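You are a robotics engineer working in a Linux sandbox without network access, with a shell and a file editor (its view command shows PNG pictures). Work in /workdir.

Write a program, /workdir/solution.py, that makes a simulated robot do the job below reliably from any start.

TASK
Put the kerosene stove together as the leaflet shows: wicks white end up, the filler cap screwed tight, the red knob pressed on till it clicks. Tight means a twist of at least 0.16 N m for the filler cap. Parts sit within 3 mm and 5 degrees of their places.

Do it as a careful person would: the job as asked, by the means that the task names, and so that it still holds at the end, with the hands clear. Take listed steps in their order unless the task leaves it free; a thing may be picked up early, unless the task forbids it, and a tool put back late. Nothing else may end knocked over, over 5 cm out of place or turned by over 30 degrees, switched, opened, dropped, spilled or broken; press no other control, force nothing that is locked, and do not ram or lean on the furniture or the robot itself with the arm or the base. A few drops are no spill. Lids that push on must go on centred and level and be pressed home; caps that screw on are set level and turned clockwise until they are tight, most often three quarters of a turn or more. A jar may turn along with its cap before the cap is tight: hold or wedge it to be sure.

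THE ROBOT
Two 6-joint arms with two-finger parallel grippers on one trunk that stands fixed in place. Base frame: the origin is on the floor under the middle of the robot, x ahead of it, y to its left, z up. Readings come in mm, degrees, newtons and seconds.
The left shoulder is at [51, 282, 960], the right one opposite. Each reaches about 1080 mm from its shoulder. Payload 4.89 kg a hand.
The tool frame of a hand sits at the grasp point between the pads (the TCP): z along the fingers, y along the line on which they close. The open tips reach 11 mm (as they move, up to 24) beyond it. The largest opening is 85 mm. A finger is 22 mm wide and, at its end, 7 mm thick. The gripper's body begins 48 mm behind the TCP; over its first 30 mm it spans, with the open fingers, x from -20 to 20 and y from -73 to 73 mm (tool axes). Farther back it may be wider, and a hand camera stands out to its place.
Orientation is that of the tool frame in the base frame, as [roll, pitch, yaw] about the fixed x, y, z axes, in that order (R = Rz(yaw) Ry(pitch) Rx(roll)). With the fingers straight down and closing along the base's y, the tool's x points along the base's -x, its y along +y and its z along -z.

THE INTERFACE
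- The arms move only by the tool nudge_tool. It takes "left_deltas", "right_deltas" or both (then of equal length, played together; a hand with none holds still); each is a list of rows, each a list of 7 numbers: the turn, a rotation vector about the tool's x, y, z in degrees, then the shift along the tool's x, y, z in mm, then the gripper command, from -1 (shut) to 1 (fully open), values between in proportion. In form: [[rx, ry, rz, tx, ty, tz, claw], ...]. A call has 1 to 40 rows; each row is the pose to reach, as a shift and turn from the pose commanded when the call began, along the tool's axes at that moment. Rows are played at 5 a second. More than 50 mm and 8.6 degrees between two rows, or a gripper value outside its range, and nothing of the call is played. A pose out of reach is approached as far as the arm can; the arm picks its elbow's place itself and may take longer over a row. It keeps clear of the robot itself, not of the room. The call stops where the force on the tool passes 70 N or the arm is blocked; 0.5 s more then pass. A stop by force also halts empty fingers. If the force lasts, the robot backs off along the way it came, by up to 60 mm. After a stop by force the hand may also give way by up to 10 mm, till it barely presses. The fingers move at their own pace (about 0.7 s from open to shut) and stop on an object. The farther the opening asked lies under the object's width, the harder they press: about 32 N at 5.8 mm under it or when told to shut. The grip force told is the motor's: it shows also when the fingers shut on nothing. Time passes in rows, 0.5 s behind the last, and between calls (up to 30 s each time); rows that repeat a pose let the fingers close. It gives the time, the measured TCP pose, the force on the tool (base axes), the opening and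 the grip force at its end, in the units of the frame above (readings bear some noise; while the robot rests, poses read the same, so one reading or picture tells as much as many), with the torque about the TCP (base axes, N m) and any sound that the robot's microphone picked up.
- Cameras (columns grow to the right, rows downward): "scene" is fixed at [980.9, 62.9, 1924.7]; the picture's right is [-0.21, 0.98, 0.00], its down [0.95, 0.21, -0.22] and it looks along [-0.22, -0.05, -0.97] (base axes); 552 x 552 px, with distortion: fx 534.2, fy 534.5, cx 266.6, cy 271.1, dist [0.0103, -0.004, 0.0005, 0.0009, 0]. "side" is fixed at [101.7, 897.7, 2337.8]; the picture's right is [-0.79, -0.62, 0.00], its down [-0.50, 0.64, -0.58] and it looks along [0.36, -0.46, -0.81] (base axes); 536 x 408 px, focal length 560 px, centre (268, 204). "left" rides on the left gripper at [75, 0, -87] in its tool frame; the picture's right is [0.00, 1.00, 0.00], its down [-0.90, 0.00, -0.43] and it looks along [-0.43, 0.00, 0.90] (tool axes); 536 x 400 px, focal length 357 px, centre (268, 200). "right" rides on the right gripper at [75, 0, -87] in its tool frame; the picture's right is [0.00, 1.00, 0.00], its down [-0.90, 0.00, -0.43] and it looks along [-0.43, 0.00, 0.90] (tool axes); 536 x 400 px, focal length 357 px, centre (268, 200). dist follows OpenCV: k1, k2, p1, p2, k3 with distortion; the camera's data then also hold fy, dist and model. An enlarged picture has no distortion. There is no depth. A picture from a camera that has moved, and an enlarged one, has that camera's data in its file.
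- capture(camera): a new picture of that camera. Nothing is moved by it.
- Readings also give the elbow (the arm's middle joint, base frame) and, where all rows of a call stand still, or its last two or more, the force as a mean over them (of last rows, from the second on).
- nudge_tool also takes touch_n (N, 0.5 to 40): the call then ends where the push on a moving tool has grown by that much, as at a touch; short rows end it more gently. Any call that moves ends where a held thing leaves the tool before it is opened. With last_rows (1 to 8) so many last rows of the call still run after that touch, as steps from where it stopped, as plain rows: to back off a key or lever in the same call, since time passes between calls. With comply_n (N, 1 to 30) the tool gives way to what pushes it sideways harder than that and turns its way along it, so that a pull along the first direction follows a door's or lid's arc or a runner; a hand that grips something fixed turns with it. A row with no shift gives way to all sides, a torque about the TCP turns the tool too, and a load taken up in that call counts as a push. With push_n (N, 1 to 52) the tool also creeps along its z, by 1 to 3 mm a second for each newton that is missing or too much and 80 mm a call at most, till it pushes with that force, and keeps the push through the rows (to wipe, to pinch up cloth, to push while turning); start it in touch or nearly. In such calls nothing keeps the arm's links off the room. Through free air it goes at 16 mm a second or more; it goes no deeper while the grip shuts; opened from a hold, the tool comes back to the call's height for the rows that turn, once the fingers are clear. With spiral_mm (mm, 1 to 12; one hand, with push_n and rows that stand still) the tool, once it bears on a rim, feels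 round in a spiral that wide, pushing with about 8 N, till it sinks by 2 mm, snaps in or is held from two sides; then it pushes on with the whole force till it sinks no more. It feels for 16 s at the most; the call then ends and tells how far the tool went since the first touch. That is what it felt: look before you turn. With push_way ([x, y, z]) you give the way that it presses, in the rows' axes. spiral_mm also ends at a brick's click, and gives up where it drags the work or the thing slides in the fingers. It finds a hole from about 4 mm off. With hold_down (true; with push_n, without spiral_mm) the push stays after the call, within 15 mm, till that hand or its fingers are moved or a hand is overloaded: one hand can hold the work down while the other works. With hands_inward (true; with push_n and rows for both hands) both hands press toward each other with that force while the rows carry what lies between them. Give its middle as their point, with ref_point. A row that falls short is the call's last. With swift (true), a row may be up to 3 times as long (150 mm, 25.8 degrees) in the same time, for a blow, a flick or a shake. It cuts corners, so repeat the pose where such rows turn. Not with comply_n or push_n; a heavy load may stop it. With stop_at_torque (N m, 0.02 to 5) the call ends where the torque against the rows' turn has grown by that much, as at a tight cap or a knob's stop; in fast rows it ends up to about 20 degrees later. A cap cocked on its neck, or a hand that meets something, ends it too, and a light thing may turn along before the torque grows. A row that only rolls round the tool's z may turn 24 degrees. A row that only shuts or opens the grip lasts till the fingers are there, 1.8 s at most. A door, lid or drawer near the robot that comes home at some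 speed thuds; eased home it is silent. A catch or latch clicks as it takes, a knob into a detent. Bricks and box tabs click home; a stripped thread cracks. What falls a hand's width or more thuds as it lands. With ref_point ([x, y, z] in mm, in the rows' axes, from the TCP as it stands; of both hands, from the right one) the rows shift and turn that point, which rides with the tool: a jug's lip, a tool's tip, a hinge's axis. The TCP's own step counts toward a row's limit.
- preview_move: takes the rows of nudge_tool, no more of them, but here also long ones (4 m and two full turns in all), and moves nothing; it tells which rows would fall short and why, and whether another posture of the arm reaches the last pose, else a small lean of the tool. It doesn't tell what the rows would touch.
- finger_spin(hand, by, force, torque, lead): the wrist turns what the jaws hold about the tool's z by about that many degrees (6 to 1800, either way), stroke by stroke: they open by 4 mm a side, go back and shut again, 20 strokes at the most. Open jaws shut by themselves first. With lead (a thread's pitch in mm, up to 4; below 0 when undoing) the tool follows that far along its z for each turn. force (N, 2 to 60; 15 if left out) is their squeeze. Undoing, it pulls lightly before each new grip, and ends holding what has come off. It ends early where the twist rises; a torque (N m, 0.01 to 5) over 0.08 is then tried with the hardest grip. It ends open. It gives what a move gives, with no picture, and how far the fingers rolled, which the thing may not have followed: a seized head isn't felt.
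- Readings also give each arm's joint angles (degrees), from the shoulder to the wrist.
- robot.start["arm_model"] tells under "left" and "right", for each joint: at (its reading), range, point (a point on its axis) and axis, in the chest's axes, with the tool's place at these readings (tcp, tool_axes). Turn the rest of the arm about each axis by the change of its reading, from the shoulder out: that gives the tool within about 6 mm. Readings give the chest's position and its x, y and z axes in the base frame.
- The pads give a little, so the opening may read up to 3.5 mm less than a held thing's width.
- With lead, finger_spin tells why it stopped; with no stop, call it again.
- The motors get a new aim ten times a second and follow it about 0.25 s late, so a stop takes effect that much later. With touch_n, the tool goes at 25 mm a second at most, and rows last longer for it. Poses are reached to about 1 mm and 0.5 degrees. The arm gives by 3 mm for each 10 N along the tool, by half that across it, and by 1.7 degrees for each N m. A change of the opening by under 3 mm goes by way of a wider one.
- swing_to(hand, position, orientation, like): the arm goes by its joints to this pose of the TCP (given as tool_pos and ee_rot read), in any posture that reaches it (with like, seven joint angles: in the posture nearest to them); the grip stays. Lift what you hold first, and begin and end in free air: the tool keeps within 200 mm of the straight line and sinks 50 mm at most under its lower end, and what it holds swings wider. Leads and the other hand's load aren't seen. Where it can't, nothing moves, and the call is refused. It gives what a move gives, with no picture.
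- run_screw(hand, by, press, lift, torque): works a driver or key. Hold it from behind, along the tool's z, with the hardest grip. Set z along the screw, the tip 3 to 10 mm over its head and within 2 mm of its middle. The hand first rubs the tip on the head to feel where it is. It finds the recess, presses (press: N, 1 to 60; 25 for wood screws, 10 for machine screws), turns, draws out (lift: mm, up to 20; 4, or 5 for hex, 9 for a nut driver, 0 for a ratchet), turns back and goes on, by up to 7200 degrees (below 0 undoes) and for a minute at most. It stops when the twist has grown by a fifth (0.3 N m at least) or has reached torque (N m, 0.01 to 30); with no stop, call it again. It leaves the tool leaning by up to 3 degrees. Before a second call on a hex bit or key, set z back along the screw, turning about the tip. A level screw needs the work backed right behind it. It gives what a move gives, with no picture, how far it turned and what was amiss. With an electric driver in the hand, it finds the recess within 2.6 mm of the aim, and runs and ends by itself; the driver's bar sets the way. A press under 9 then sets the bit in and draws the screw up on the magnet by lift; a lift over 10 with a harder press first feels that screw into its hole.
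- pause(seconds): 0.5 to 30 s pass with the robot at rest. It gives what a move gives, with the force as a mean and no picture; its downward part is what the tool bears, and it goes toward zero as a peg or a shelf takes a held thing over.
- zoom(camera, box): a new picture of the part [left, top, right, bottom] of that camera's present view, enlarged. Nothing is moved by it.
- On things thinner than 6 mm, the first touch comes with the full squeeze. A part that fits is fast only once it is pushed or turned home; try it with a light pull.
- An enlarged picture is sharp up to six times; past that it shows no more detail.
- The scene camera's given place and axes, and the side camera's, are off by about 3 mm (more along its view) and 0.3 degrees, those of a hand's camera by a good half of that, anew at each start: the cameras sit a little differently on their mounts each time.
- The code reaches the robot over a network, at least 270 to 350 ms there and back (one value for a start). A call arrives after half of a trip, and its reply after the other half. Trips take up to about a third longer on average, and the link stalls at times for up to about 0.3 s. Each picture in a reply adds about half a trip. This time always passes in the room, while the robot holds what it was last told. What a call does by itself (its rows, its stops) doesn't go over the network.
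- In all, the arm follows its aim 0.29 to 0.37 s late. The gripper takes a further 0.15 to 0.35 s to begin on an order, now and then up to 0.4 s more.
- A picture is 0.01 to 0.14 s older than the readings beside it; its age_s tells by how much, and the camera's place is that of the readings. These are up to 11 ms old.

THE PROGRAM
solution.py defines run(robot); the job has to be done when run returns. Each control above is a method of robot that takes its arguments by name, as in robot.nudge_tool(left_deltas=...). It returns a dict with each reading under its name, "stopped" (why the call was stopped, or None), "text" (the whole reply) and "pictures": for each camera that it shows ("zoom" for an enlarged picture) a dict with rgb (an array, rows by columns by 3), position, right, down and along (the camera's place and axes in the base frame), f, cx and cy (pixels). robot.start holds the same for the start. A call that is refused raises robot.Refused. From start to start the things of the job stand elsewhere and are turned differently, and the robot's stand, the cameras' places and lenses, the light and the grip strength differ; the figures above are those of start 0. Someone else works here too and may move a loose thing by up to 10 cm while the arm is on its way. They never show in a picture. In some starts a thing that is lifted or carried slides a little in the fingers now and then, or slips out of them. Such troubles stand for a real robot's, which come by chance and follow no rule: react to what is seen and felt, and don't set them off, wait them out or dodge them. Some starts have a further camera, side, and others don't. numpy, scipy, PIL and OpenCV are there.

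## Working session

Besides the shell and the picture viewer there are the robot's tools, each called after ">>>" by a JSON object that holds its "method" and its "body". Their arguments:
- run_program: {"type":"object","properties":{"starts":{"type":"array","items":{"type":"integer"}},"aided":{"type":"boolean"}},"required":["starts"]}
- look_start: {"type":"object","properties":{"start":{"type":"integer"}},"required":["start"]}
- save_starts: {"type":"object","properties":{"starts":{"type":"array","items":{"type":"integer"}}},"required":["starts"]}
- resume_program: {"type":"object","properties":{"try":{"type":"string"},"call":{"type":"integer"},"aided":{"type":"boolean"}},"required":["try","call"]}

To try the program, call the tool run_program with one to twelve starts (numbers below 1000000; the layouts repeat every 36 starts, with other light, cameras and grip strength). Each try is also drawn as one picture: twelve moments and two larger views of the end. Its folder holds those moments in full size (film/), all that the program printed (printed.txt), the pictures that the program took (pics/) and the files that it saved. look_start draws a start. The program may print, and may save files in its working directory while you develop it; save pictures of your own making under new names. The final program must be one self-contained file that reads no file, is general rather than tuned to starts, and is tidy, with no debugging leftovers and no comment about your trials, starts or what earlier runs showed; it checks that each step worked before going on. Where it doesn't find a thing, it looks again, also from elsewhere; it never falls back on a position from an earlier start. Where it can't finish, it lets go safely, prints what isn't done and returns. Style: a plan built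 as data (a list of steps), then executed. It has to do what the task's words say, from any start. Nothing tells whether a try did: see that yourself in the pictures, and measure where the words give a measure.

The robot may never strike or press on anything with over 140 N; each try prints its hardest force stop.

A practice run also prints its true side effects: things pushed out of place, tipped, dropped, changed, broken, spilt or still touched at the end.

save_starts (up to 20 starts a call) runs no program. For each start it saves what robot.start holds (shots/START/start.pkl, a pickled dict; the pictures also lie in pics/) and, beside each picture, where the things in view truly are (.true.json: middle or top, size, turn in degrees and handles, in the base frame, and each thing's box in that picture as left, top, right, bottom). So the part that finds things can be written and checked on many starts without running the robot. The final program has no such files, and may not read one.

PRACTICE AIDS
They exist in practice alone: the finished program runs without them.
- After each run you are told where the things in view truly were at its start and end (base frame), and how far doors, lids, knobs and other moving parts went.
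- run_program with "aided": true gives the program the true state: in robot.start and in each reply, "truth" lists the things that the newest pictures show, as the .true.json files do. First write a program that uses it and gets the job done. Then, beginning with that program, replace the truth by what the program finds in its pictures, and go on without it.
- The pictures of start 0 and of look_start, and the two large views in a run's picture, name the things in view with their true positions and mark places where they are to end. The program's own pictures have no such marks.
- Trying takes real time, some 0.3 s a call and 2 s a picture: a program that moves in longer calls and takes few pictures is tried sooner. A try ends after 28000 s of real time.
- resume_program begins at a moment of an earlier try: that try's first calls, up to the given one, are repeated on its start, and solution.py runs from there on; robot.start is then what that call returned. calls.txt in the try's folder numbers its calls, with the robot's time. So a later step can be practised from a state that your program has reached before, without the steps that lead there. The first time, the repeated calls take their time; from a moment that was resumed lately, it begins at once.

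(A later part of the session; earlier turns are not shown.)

View /workdir/pics/a.png

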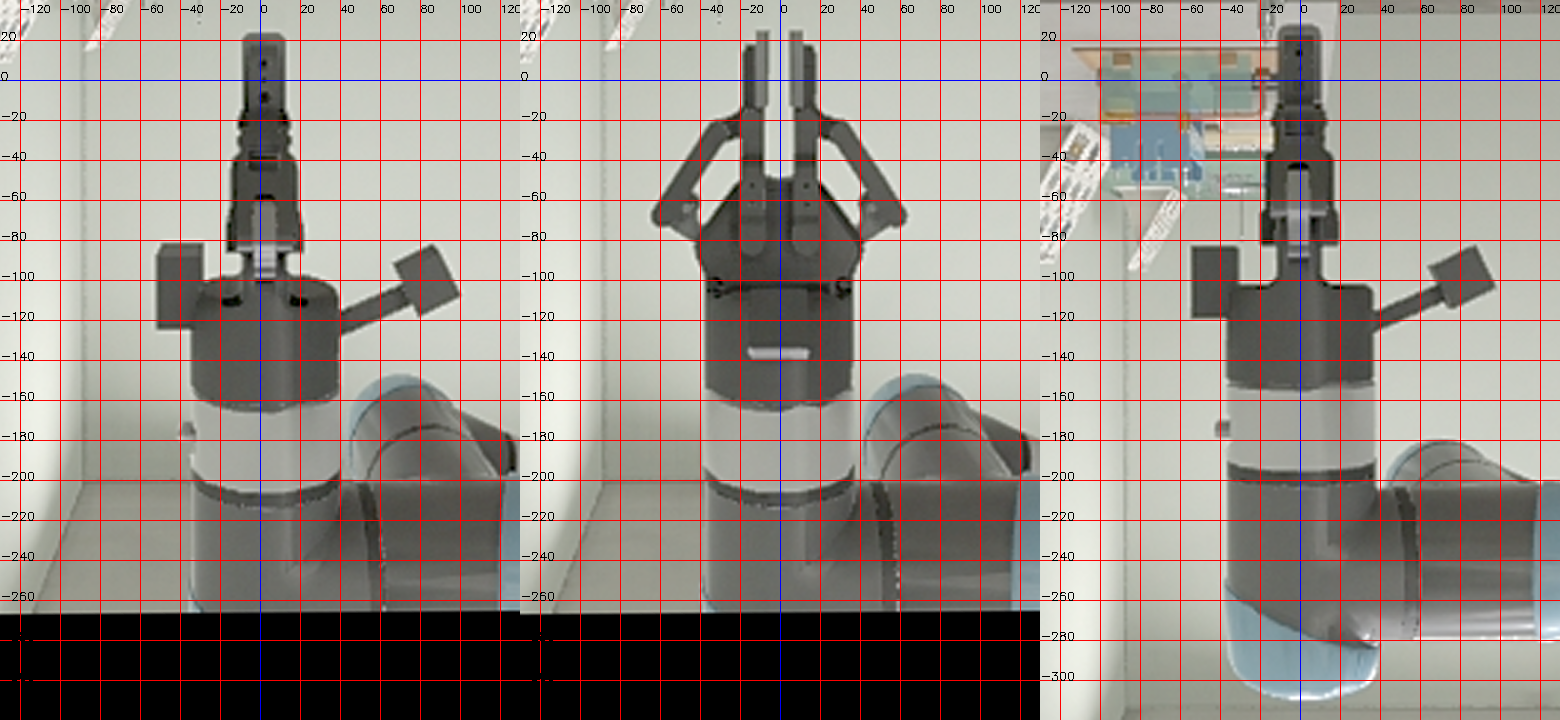

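```bash
cd /workdir && ls -la . dev runs shots | head -120
```

```text
.:
total 48
drwxr-xr-x  7 agent agent 4096 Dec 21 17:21 .
drwxr-xr-x 22 root  root  4096 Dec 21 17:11 ..
drwxr-xr-x  2 agent agent 4096 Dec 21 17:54 dev
-rw-r--r--  1 agent agent  523 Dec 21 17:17 mont.py
drwxr-xr-x  2 agent agent 4096 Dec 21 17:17 pics
drwxr-xr-x 13 agent agent 4096 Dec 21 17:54 runs
drwxr-xr-x 22 agent agent 4096 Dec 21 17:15 shots
-rw-r--r--  1 agent agent  500 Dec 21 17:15 show_truth.py
-rw-r--r--  1 agent agent 4356 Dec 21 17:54 solution.py
drwxr-xr-x  3 agent agent 4096 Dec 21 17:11 start0

dev:
total 80
drwxr-xr-x 2 agent agent 4096 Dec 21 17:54 .
drwxr-xr-x 7 agent agent 4096 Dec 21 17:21 ..
-rw-r--r-- 1 agent agent  420 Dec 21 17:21 e1.py
-rw-r--r-- 1 agent agent 2617 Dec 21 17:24 e2.py
-rw-r--r-- 1 agent agent 1332 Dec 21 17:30 e3.py
-rw-r--r-- 1 agent agent 1131 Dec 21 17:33 e4.py
-rw-r--r-- 1 agent agent 1518 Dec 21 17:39 e5.py
-rw-r--r-- 1 agent agent 1351 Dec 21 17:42 e6.py
-rw-r--r-- 1 agent agent 2392 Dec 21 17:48 e7.py
-rw-r--r-- 1 agent agent 1002 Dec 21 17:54 e8.py
-rw-r--r-- 1 agent agent  845 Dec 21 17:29 he.pkl
-rw-r--r-- 1 agent agent  369 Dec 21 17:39 lm.py
-rw-r--r-- 1 agent agent  865 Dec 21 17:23 m1.py
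-rw-r--r-- 1 agent agent  916 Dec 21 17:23 m2.py
-rw-r--r-- 1 agent agent 1122 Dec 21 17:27 m3.py
-rw-r--r-- 1 agent agent  950 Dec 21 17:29 m4.py
-rw-r--r-- 1 agent agent 3504 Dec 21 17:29 m5.py
-rw-r--r-- 1 agent agent 3286 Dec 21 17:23 meas.py
-rw-r--r-- 1 agent agent 1938 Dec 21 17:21 x0.py
-rw-r--r-- 1 agent agent 3343 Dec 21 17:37 x1.py

runs:
total 52
drwxr-xr-x 13 agent agent 4096 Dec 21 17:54 .
drwxr-xr-x  7 agent agent 4096 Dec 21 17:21 ..
drwxr-xr-x  4 agent agent 4096 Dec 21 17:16 002_start0
drwxr-xr-x  4 agent agent 4096 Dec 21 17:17 003_start0
drwxr-xr-x  4 agent agent 4096 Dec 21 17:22 004_start0
drwxr-xr-x  4 agent agent 4096 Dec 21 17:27 005_start0
drwxr-xr-x  4 agent agent 4096 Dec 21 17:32 006_start0
drwxr-xr-x  4 agent agent 4096 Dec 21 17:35 007_start0
drwxr-xr-x  4 agent agent 4096 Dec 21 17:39 008_start0
drwxr-xr-x  4 agent agent 4096 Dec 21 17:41 009_start0
drwxr-xr-x  4 agent agent 4096 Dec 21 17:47 010_start0
drwxr-xr-x  4 agent agent 4096 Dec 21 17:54 011_start0
drwxr-xr-x  4 agent agent 4096 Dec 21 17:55 012_start0

shots:
total 88
drwxr-xr-x 22 agent agent 4096 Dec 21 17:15 .
drwxr-xr-x  7 agent agent 4096 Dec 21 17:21 ..
drwxr-xr-x  3 agent agent 4096 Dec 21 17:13 0
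drwxr-xr-x  3 agent agent 4096 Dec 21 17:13 1
drwxr-xr-x  3 agent agent 4096 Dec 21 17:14 10
drwxr-xr-x  3 agent agent 4096 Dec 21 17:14 11
drwxr-xr-x  3 agent agent 4096 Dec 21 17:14 12
drwxr-xr-x  3 agent agent 4096 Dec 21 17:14 13
drwxr-xr-x  3 agent agent 4096 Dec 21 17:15 14
drwxr-xr-x  3 agent agent 4096 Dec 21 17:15 15
drwxr-xr-x  3 agent agent 4096 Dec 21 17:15 16
drwxr-xr-x  3 agent agent 4096 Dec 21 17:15 17
drwxr-xr-x  3 agent agent 4096 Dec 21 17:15 18
drwxr-xr-x  3 agent agent 4096 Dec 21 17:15 19
drwxr-xr-x  3 agent agent 4096 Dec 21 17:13 2
drwxr-xr-x  3 agent agent 4096 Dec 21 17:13 3
drwxr-xr-x  3 agent agent 4096 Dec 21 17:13 4
drwxr-xr-x  3 agent agent 4096 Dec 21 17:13 5
drwxr-xr-x  3 agent agent 4096 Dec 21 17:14 6
drwxr-xr-x  3 agent agent 4096 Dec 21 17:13 7
drwxr-xr-x  3 agent agent 4096 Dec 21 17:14 8
drwxr-xr-x  3 agent agent 4096 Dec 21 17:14 9
```

```bash
cd /workdir && cat dev/meas.py dev/m4.py dev/m5.py dev/x1.py
```

```text
import numpy as np, cv2, pickle
from scipy.spatial.transform import Rotation as Rot
from scipy.optimize import least_squares
from scipy.ndimage import map_coordinates, gaussian_filter
OFF=0.5
class View:
    def __init__(s,pic):
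        s.rgb=pic['rgb'];s.p=np.array(pic['position'],float);A=np.array([pic['right'],pic['down'],pic['along']]).T
        u,_,vt=np.linalg.svd(A);s.A=u@vt;s.f=pic['f'];s.c=np.array([pic['cx'],pic['cy']])-OFF
        s.img=gaussian_filter(np.sqrt(s.rgb.astype('f4')+4)*16,(0.7,0.7,0))
    def pose(s,he):
        return s.p+s.A@he[:3], s.A@Rot.from_rotvec(he[3:6],degrees=True).as_matrix()
    def proj(s,P,he):
        p,A=s.pose(he);Q=(P-p)@A
        return s.c+s.f*(1+(he[6] if len(he)>6 else 0))*Q[...,:2]/Q[...,2:]
    def back(s,uv,z,he):
        p,A=s.pose(he);d=A@np.array([*((np.array(uv)-s.c)/s.f),1]);return p+d*(z-p[2])/d[2]
    def sample(s,uv):
        return np.stack([map_coordinates(s.img[...,k],[uv[...,1],uv[...,0]],order=1,mode='nearest') for k in range(3)],-1)
def circ(c,r,n=48):
    a=np.arange(n)*2*np.pi/n
    return np.array(c)+r*np.stack([np.cos(a),np.sin(a),0*a],-1)
def edges(v,uv,nrm,w,thr=3):
    t=np.arange(-w-1,w+1.01,0.25)
    S=v.sample(uv[:,None]+t[None,:,None]*nrm[:,None])
    G=np.linalg.norm(S[:,4:]-S[:,:-4],axis=-1);t=t[2:-2]
    k=G[:,1:-1].argmax(1)+1;i=np.arange(len(k))
    a,b,c=G[i,k-1],G[i,k],G[i,k+1]
    ok=(b>=a)&(b>=c)&(b>thr)&(uv[:,0]>w)&(uv[:,1]>w)&(uv[:,0]<v.rgb.shape[1]-w)&(uv[:,1]<v.rgb.shape[0]-w)
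    off=t[k]+0.25*0.5*(a-c)/np.minimum(a-2*b+c,-1e-6)
    return uv+off[:,None]*nrm,ok
def fit(views,model,par,free,widths,draw=None,verbose=True):
    par=dict(par)
    def he(p): return np.array([p.get(k,0) for k in('hx','hy','hz','ha','hb','hc','hf')])
    for w in widths:
        obs=[]
        for v in views:
            C=model(par,v);UV=[v.proj(c,he(par)) for c in C]
            N=[np.gradient(u,axis=0)[:,::-1]*[1,-1] for u in UV]
            uv=np.vstack(UV);N=np.vstack(N);N/=np.linalg.norm(N,axis=1,keepdims=True)
            sc=v.f/np.linalg.norm(np.vstack(C).mean(0)-v.p)
            e,ok=edges(v,uv,N,max(1.5,w*sc));obs.append((e,N,ok))
        def res(x,sep=False):
            p={**par,**dict(zip(free,x))}
            r=[((v.proj(np.vstack(model(p,v)),he(p))-e)*N).sum(1)[ok] for v,(e,N,ok) in zip(views,obs)]
            return r if sep else np.concatenate(r)
        o=least_squares(res,[par.get(k,0.) for k in free],loss='cauchy',f_scale=0.3 if w<1.1 else 1,max_nfev=25,x_scale='jac')
        par.update(zip(free,o.x))
    if verbose:
        print({k:round(float(par[k]),3) for k in free});print('med res',[round(float(np.median(np.abs(r))),2) for r in res(o.x,True)])
    if draw:
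        ims=[]
        for v in views:
            im=cv2.resize(v.rgb,None,fx=2,fy=2,interpolation=cv2.INTER_CUBIC)
            for u in v.proj(np.vstack(model(par,v)),he(par)): cv2.circle(im,tuple(np.round((u+0.5)*2-0.5).astype(int)),1,(255,0,255),-1)
            ims.append(im)
        par['ims']=ims
    return par
def save(ims,name,cols=2,scale=1):
    ims=list(ims)
    while len(ims)%cols: ims.append(ims[0]*0)
    W=np.vstack([np.hstack(ims[i:i+cols]) for i in range(0,len(ims),cols)])
    cv2.imwrite(name,cv2.resize(W,None,fx=scale,fy=scale,interpolation=cv2.INTER_AREA)[...,::-1])
from meas import *
log=pickle.load(open('../runs/005_start0/log.pkl','rb'))
B={'left':np.array([1.01,-1.06,.3]),'right':np.array([.4,.04,-1.22])}
def views(tag):
    V=[]
    for l in log:
        if l['tag']==tag: v=View(l['pic']);v.p-=B[l['hand']];V.append(v)
    return V
def pol(p,r,a,z): a=np.radians(p['yaw']+a);return [p['x']+r*np.cos(a),p['y']+r*np.sin(a),z]
def model(p,v):
    C=[circ(pol(p,p['Rh'],22.5+45*k,p['zp']),p['rh'],16) for k in range(8)]
    C+=[circ(pol(p,0,0,p['zp']),p['rp'],64)]
    C+=[circ(pol(p,p['Rs'],45+90*k,p['zs']),p['rs'],24) for k in range(4)]
    return C
HE=['hx','hy','hz','ha','hb','hc']
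if __name__=='__main__':
    out={}
    for t in('tankL','tankR'):
        par=dict(x=841,y=45,yaw=176.7,Rh=39,zp=841,rh=4.3,rp=49,Rs=102,zs=845.6,rs=6.2)
        p=fit(views(t),model,par,['x','y'],[3,2],verbose=False)
        p=fit(views(t),model,p,list(par)+HE,[2,1,.7]);out[t]=p
    pickle.dump(out,open('he.pkl','wb'))
from m4 import *
import sys
he=pickle.load(open('he.pkl','rb'));HL={k:he['tankL'][k] for k in HE};HR={k:he['tankR'][k] for k in HE}
def arc(v,c,r,near,span=70,n=20):
    a0=np.arctan2(v.p[1]-c[1],v.p[0]-c[0])+(0 if near else np.pi);a=a0+np.radians(np.linspace(-span,span,n))
    return np.array(c)+r*np.stack([np.cos(a),np.sin(a),0*a],-1)
def sides(v,x,y,r,z0,z1,n=10):
    a0=np.arctan2(v.p[1]-y,v.p[0]-x);d=np.hypot(v.p[1]-y,v.p[0]-x);da=np.arccos(min(r/d,1))
    return [np.stack([np.full(n,x+r*np.cos(a0+s*da)),np.full(n,y+r*np.sin(a0+s*da)),np.linspace(z0,z1,n)],-1) for s in(-1,1)]
ims=[]
def do(tag,H,par,model,ws=(2,1,.5),show=-1,sel=None,pre=None):
    print(tag);V=views(tag);V=[V[i] for i in sel] if sel else V
    p={**H,**par}
    if pre: p=fit(V,model,p,['x','y'],pre,verbose=False)
    p=fit(V,model,p,list(par),ws,draw=1);ims.append(p['ims'][show])
do('cap',HL,dict(x=677,y=50,r=13,z=754.5,rk=13.5),lambda p,v:[arc(v,(p['x'],p['y'],p['z']),p['r'],0,85)]+sides(v,p['x'],p['y'],p['rk'],744,752),pre=[2])
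do('knob',HR,dict(x=702,y=-430,r=12,z=757,rk=12.5,rt=11.5,zt=758),lambda p,v:[arc(v,(p['x'],p['y'],p['z']),p['r'],0,85),arc(v,(p['x'],p['y'],p['zt']),p['rt'],1,60),arc(v,(p['x'],p['y'],740),p['rk'],1,60)]+sides(v,p['x'],p['y'],p['rk'],744,752),sel=[1,3,5],pre=[2])
do('spindle',HR,dict(x=741,y=51,rc=7,zc=822,r=2.7,rt=1.7,zt=836,zb=816),lambda p,v:[arc(v,(p['x'],p['y'],p['zc']),p['rc'],1,120),arc(v,(p['x'],p['y'],p['zb']),p['rc'],1,60),circ((p['x'],p['y'],p['zt']),p['rt'],16)]+sides(v,p['x'],p['y'],p['r'],826,833),pre=[2,1],ws=(1,.7,.4))
do('neck',HR,dict(x=846.7,y=145,rc=12,zc=819,r=9,rt=8,zt=830,zb=816),lambda p,v:[arc(v,(p['x'],p['y'],p['zc']),p['rc'],1,100),arc(v,(p['x'],p['y'],p['zb']),p['rc'],1,50),circ((p['x'],p['y'],p['zt']),p['rt'],24)]+sides(v,p['x'],p['y'],p['r'],822,827),pre=[2,1],ws=(1.5,.7,.4))
do('spreader',HR,dict(x=784,y=-260,r=31,z=749,rk=6.5,rt=6,zt=766),lambda p,v:[circ((p['x'],p['y'],p['z']),p['r']),arc(v,(p['x'],p['y'],p['zt']),p['rt'],0,70),arc(v,(p['x'],p['y'],p['z']),p['rk'],1,70)],pre=[2])
for t,x,y,r,z in(('inner',788,-356,28,815),('outer',955,-352,53,835),('shield',948,-183,75.5,850)):
    do(t,HR,dict(x=x,y=y,ro=r,ri=r-2.5,z=z-.5,rw=r-.5),lambda p,v:[arc(v,(p['x'],p['y'],p['z']),p['ro'],0,85),arc(v,(p['x'],p['y'],p['z']),p['ri'],1,85),arc(v,(p['x'],p['y'],740),p['rw'],1,50)],ws=(1.2,.8,.5))
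def ring(p,v):
    C=[arc(v,(p['x'],p['y'],p['z']),p['ro'],0,85,40),arc(v,(p['x'],p['y'],740),p['ro'],1,85,40),arc(v,(p['x'],p['y'],p['z']),p['ri'],1,85,40)]
    for k in range(4):
        c=pol(p,p['Rh'],45+90*k,p['z']);C+=[arc(v,c,p['rh'],1,80,10)]
        a=np.radians(p['yaw']+90*k);e=np.array([np.cos(a),np.sin(a),0]);n=np.array([-e[1],e[0],0]);c=np.array([p['x'],p['y'],0]);s=-np.sign((v.p-c)@n)
        C+=[c+np.linspace(60,75,8)[:,None]*e+s*n*p['t']+[0,0,p['zf']],c+np.linspace(60,75,8)[:,None]*e-s*n*p['t']+[0,0,p['z']]]
    return C
do('ring',HL,dict(x=873,y=346,yaw=0,ro=120,ri=82,z=744,Rh=102,rh=4.5,t=2.5,zf=762),ring,ws=(4,2,1))
def post(p,v):
    C=[arc(v,(p['x'],p['y'],p['z']),p['r'],1,80),arc(v,(p['x'],p['y'],p['z']),p['rp'],1,60)]+sides(v,p['x'],p['y'],p['r'],790,870)
    return C
do('post',HL,dict(x=670,y=342,r=5.8,z=878,rp=3.7),post,sel=[1,3,5],ws=(1.5,1,.5))
def wick(p,v):
    return [arc(v,(p['x'],p['y'],p['z']),p['rt'],0,70,12)]+sides(v,p['x'],p['y'],p['rw'],777,783)+sides(v,p['x'],p['y'],p['r'],760,772)
do('wick',HR,dict(x=655,y=-253,r=3.7,z=787,rt=2.7,rw=3.8),wick,ws=(1.5,.8,.4))
save(ims,'../pics/a.png',4,0.45)
import numpy as np, pickle, time
from scipy.spatial.transform import Rotation as Rot
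UP=np.array([0,0,1.])
def tool_R(head, tilt=0.0):
    return Rot.from_euler('z',head,degrees=True).as_matrix()@Rot.from_euler('y',-tilt,degrees=True).as_matrix()@np.diag([-1.,1,-1])
class H:
    def __init__(s,robot,name):
        s.r=robot;s.n=name;s.gap=robot.start[name+'_finger_gap'];s.gap=min(s.gap,85);s.up(robot.start);s.sync()
    def sync(s): s.cp,s.cR,s.k=s.p.copy(),s.R.copy(),1
    def up(s,rep):
        s.rep=rep;s.p=np.array(rep[s.n+'_tool_pos']);s.R=Rot.from_euler('xyz',rep[s.n+'_ee_rot'],degrees=True).as_matrix()
    def say(s,tag=''):
        rep=s.rep;extra=[l for l in rep['text'].split('\n') if not l.startswith(('left_','right_','time_s','chest','left joints','right joints'))]
        print(tag,s.n[0],'t',rep['time_s'],s.p,'e',(s.p-s.cp).round(1),Rot.from_matrix(s.R@s.cR.T).as_rotvec(degrees=True).round(1),'F',rep[s.n+'_force'],'T',rep[s.n+'_torque'],'gap',rep[s.n+'_finger_gap'],rep[s.n+'_grip_force'],' | '.join(e[:230].replace('the force on the tool changed by as much as was asked; the commanded pose now lies on the row\'s line, as far along as the tool got','TOUCH') for e in extra))
    def go(s,p=None,R=None,gap=None,step=40,hold=1,tag=None,free=True,**kw):
        p=s.cp if p is None else np.array(p,float);R=s.cR if R is None else R
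        if gap is not None:s.gap=gap
        d=s.cR.T@(p-s.cp);w=Rot.from_matrix(s.cR.T@R).as_rotvec(degrees=True)
        n=int(max(1,np.ceil(np.linalg.norm(d)/step),np.ceil(np.linalg.norm(w)/8)))
        rows=[[*(w*k/n),*(d*k/n),s.gap/42.5-1] for k in list(range(1,n+1))+[n]*hold]
        rep=s.r.nudge_tool(**{s.n+'_deltas':[[float(v) for v in r] for r in rows]},**kw);s.up(rep)
        if 'push_n' in kw: s.sync()
        elif rep['stopped'] or np.linalg.norm(s.p-p)>15:
            u=p-s.cp;t=np.clip((s.p-s.cp)@u/max(u@u,1e-9),0,1);s.cp=s.cp+t*u;s.cR=s.cR@Rot.from_rotvec(w*t,degrees=True).as_matrix()
        else:
            s.cp,s.cR=p,R
            if free and np.linalg.norm(d)>3 and np.linalg.norm(rep[s.n+'_force'])<2:
                s.k+=1;g=max(1/s.k,0.25);s.cp=s.cp+g*(s.p-s.cp);s.cR=Rot.from_rotvec(g*Rot.from_matrix(s.R@s.cR.T).as_rotvec()).as_matrix()@s.cR
        if tag is not None: s.say(tag)
        return rep
    def dz(s,dz,**kw): return s.go(s.cp+UP*dz,**kw)
LOG=[]
def shot(h,box=None,cam=None,tag='',at=None,z=1):
    if at is not None:
        R=h.R;Q=(np.array(at)-h.p)@R-[75,0,-87];Q=np.array([[0,1,0],[-0.9025,0,-0.4306],[-0.4306,0,0.9025]])@Q
        u=np.clip(268+357*Q[0]/Q[2],268/z,536-268/z);v=np.clip(200+357*Q[1]/Q[2],200/z,400-200/z);box=[u-268/z,v-200/z,u+268/z,v+200/z]
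    rep=h.r.capture(camera=cam or h.n) if box is None else h.r.zoom(camera=cam or h.n,box=[int(b) for b in box])
    pic=list(rep['pictures'].values())[0]
    LOG.append(dict(tag=tag,hand=h.n,p=h.p.copy(),R=h.R.copy(),pic=pic,truth=rep.get('truth')))
    pickle.dump(LOG,open('log.pkl','wb'))
    return rep
CAM=np.array([75,0,-87.]);ALONG=np.array([-0.4313,0,0.9022])
def look(h,P,dist,head,tilt):
    R=tool_R(head,tilt);p=np.array(P)-R@(CAM+ALONG*dist)
    return h.go(p,R)
def tcp(tip,R): return np.array(tip,float)-24*R[:,2]
TANK=np.array([841.08,45.25]);YAW=176.8
def ontank(r,a,z): a=np.radians(YAW+a);return np.array([TANK[0]+r*np.cos(a),TANK[1]+r*np.sin(a),z])
```

```bash
cd /workdir && cat dev/e5.py dev/e6.py dev/e7.py dev/e8.py dev/lm.py mont.py show_truth.py; ls shots/0 shots/0/pics; python mont.py pics/a.png 5 0.7 $(for i in $(seq 0 19); do ls shots/$i/pics/*scene.png; done)
```

```text
def run(robot):
    L=H(robot,'left');h=H(robot,'right')
    L.go([600,400,1000])
    R=tool_R(20,0)
    h.go(tcp([702.3,-429.3,800],R),R,gap=45);h.go(tcp([702.3,-429.3,745],R),step=15);h.go(gap=0,hold=0,tag='grip knob')
    h.go(tcp([702.3,-429.3,900],R),tag='lift')
    S=ontank(101,0,0)
    h.go(tcp(S+UP*900,R));h.go(tcp(S+UP*843,R),step=15,tag='over');shot(h,tag='knob',at=S+UP*835,z=3)
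    h.dz(-20,step=1,touch_n=3,tag='touch');shot(h,tag='knob',at=S+UP*835,z=3)
    for i in range(9):
        h.dz(-2,hold=2,tag='press',free=False)
        if h.rep['right_force'][2]>30: break
    shot(h,tag='knob',at=S+UP*835,z=3)
    h.sync();h.go(gap=45,hold=0,tag='open');h.dz(60);shot(h,tag='knob',at=S+UP*835,z=4)
    h.go([620,-350,950])
    g=L;R=tool_R(-20,0)
    g.go(tcp([676.7,49.8,900],R),R,gap=48);g.go(tcp([676.7,49.8,744],R),step=20);g.go(gap=0,hold=0,tag='grip cap')
    g.dz(150,tag='lift');N=ontank(101.2,-90.1,0)
    g.go(tcp(N+UP*890,R));g.go(tcp(N+UP*838,R),step=15,tag='over')
    shot(g,tag='cap',at=N+UP*828,z=3)
    g.dz(-20,step=1,touch_n=4,tag='touch');shot(g,tag='cap',at=N+UP*828,z=3)
    for i in range(7):
        R=g.cR@Rot.from_euler('z',20,degrees=True).as_matrix()
        g.go(g.cp-UP*0.1,R,tag='turn',free=False)
    shot(g,tag='cap',at=N+UP*828,z=3)
    for i in range(2):
        g.up(robot.finger_spin(hand='left',by=720,force=20,torque=0.25,lead=1.5));g.sync();g.say('spin')
        shot(g,tag='cap',at=N+UP*828,z=3)
    g.go(gap=48,hold=0);g.dz(80);shot(g,tag='cap',at=N+UP*828,z=4)
def run(robot):
    L=H(robot,'left');h=H(robot,'right')
    L.go([600,400,1000],tool_R(0))
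    c=np.array([675.0,-235.3,0]);a=np.radians(-93.0);u=np.array([np.cos(a),np.sin(a),0]);v=np.array([-u[1],u[0],0])
    W=[c+u*i+v*j for j in(-19,19) for i in(-54,-18,18,54)]
    offs=[(0,0),(0.7,0),(0,1.2),(-1.5,0),(2.5,0),(0,-2.5),(2,2),(0,0)]
    for k,w in enumerate(W):
        print('wick',k,offs[k])
        R=tool_R(25,18)
        h.go(tcp(w+UP*880,R),R,gap=24);h.go(tcp(w+UP*795,R));h.go(tcp(w+UP*773,R),step=8);h.go(gap=0,hold=0,tag='grip')
        off=h.p-(w+UP*745);off-=R[:,1]*(off@R[:,1]-0)
        h.dz(20,step=5);h.dz(110)
        if k==0: shot(h,tag='wick',at=h.p+40*R[:,2],z=4)
        T=ontank(39,22.5+45*k,0)+[*offs[k],0]+[0,0.3,0]
        h.go(T+off+UP*880);h.go(T+off+UP*844,step=12,tag='over')
        if k in(0,4): shot(h,tag='wick',at=T+UP*845,z=4)
        h.dz(-25,step=1.5,touch_n=3,tag='touch');print('  bottom',(h.p-off-T).round(1))
        if h.p[2]-off[2]>835:
            h.go(push_n=8,spiral_mm=4,push_way=[float(x) for x in h.cR.T@-UP],hold=3,tag='spiral');print('  bottom',(h.p-off-T).round(1))
        h.dz(-5,step=1.5,hold=2,free=False,tag='press');print('  bottom',(h.p-off-T).round(1))
        h.sync();h.go(gap=22,hold=0);h.dz(50,step=15)
    look(h,ontank(0,0,845),220,25,20);shot(h,tag='done',at=ontank(0,0,845),z=2)
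np.set_printoptions(suppress=True)
def run(robot):
    L=H(robot,'left');h=H(robot,'right')
    L.go([600,420,1000],tool_R(0))
    T=ontank(0,0,0)+[0,.2,0]
    def part(name,c,r,ztip,gap,R0,R1,zover,zlift,rel):
        g=np.array([*c,0])+R0[:,1]*r
        h.go(tcp(g+UP*960,R0),R0,gap=gap);h.go(tcp(g+UP*(ztip+35),R0));h.go(tcp(g+UP*ztip,R0),step=8,tag=name);h.go(gap=0,hold=1,tag='grip')
        off=h.R.T@(h.p-np.array([*c,740]))
        shot(h,tag=name)
        h.dz(15,step=4,free=False);h.dz(zlift-755,tag='lift');shot(h,tag=name)
        h.go(T+R1@off+UP*zlift,R1,step=25);h.go(T+R1@off+UP*zover,step=15,tag='over');shot(h,tag=name)
        h.dz(-30,step=1.5,touch_n=4,tag='touch');print('  bottom',(h.p-R1@off-T).round(1))
        h.dz(-4,step=1.5,hold=2,free=False,tag='press');print('  bottom',(h.p-R1@off-T).round(1))
        h.sync();h.go(gap=rel,hold=1,tag='open');shot(h,tag=name);h.dz(45,step=10,tag='up');h.go([h.cp[0]-50,h.cp[1]-30,1000])
    part('inner',(788.3,-356.1),0,795,75,tool_R(10,15),tool_R(25,15),852,880,70)
    part('spreader',(784.6,-259.9),0,755,30,tool_R(10,15),tool_R(25,15),920,940,28)
    part('outer',(955.2,-351.5),-51.3,815,16,tool_R(10,15),tool_R(25,15),846,945,11)
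    part('shield',(947.9,-182.7),-73.7,830,16,tool_R(15,15),tool_R(25,15),832,945,11)
    h.go([600,-420,1000],tool_R(0))
    g=L
    for k,c in enumerate([(668,296.2),(670.1,342.2),(672.3,388.1),(674.4,434.1)]):
        R=tool_R(-15,25);c=np.array([*c,0])
        g.go(tcp(c+UP*950,R),R,gap=28);g.go(tcp(c+UP*862,R),step=15);g.go(gap=0,hold=0,tag='grip post')
        off=g.p-(c+UP*745);off-=R[:,1]*(off@R[:,1])
        g.dz(35,step=7,free=False);g.dz(80,tag='lift')
        S=ontank(102,[-45,-135,45,135][k],0)+[0,.2,0]
        if k>1: g.dz(75);g.go(S+off+UP*935)
        else: g.go(S+off+UP*860+[0,40,0])
        g.go(S+off+UP*850,step=15,tag='over')
        if k==0: shot(g,tag='post',at=S+UP*845,z=4)
        g.dz(-40,step=1.5,touch_n=7,tag='touch');print('  bottom',(g.p-off-S).round(1))
        if g.p[2]-off[2]>835:
            g.go(push_n=8,spiral_mm=4,push_way=[float(x) for x in g.cR.T@-UP],hold=3,tag='spiral');print('  bottom',(g.p-off-S).round(1))
        g.dz(-4,step=1.5,hold=2,free=False,tag='press');print('  bottom',(g.p-off-S).round(1))
        g.sync();g.go(gap=26,hold=0);g.dz(60,step=15);g.go([700,300,1050])
    shot(g,cam='side',box=[200,150,300,225],tag='all')
np.set_printoptions(suppress=True)
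def run(robot):
    g=H(robot,'left');h=H(robot,'right')
    c=np.array([873.2,345.9,0])
    for tilt,r in ((0,64),(20,64)):
        R=tool_R(0,tilt);p=c+[-r,0,0]
        g.go(tcp(p+UP*850,R),R,gap=24);g.go(tcp(p+UP*(744+11*np.sin(np.radians(tilt))),R),step=15);g.go(gap=0,hold=1,tag='grip')
        shot(g,tag='ring');g.dz(10,step=2,free=False,tag='lift');g.dz(60,step=10,tag='lift');shot(g,tag='ring')
        g.up(robot.pause(seconds=10));g.say('pause');shot(g,tag='ring')
        g.dz(-60,step=10);g.dz(-15,step=1.5,touch_n=4,tag='down');g.go(gap=24);g.dz(80)
    h.go([650,-170,950],tool_R(90,64.5))
    for hd in (0,90):
        g.go([650,250,950],tool_R(hd,0),gap=85,hold=4)
        for gap in ((85,10) if hd==0 else (10,)):
            g.go(gap=gap,hold=4);shot(h,tag='hand',at=g.p+UP*0,z=1)
    h.go([650,-170,1080],tool_R(90,64.5))
    g.go([650,250,950],tool_R(90,0),gap=10);shot(h,tag='hand')
    g.go([650,250,950],tool_R(0,0),gap=10);shot(h,tag='hand')
import sys,pickle
from meas import *
log=pickle.load(open(sys.argv[1]+'/log.pkl','rb'))
sel=eval(sys.argv[4]) if len(sys.argv)>4 else range(len(log))
ims=[]
for i in sel:
    im=cv2.resize(log[i]['pic']['rgb'],(536,400));cv2.putText(im,f"{i} {log[i]['tag']}",(5,20),0,.7,(255,255,0),2);ims.append(im)
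save(ims,'/workdir/pics/a.png',int(sys.argv[2]),float(sys.argv[3]))
import sys
from PIL import Image
def mont(fs,out,cols=3,scale=1.0):
    ims=[Image.open(f).convert('RGB') for f in fs]
    w=max(i.size[0] for i in ims);h=max(i.size[1] for i in ims)
    rows=(len(ims)+cols-1)//cols
    W=Image.new('RGB',(w*cols,h*rows))
    for i,im in enumerate(ims): W.paste(im,((i%cols)*w,(i//cols)*h))
    if scale!=1: W=W.resize((int(W.size[0]*scale),int(W.size[1]*scale)),Image.LANCZOS)
    W.save(out)
if __name__=='__main__':
    mont(sys.argv[4:],sys.argv[1],int(sys.argv[2]),float(sys.argv[3]))
import json,glob,sys,pickle
for s in range(20):
    d={}
    for f in glob.glob(f'shots/{s}/pics/*.true.json'):
        for t in json.load(open(f))['things']:
            d[(t['name'],tuple(t['centre']))]=t
    print('start',s)
    for k in sorted(d):
        t=d[k]
        if t['name'] in('wick',) and s>0: continue
        print('  ',t['name'],t['centre'],t['size'],t['yaw'],t['tilt'],t['foot_top_z'],{a:b for a,b in t.items() if a not in('name','centre','size','yaw','tilt','foot_top_z','box')})
shots/0:
pics
start.pkl

shots/0/pics:
000_left.json
000_left.png
000_left.true.json
000_right.json
000_right.png
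000_right.true.json
000_scene.json
000_scene.png
000_scene.true.json
000_side.json
000_side.png
000_side.true.json
```

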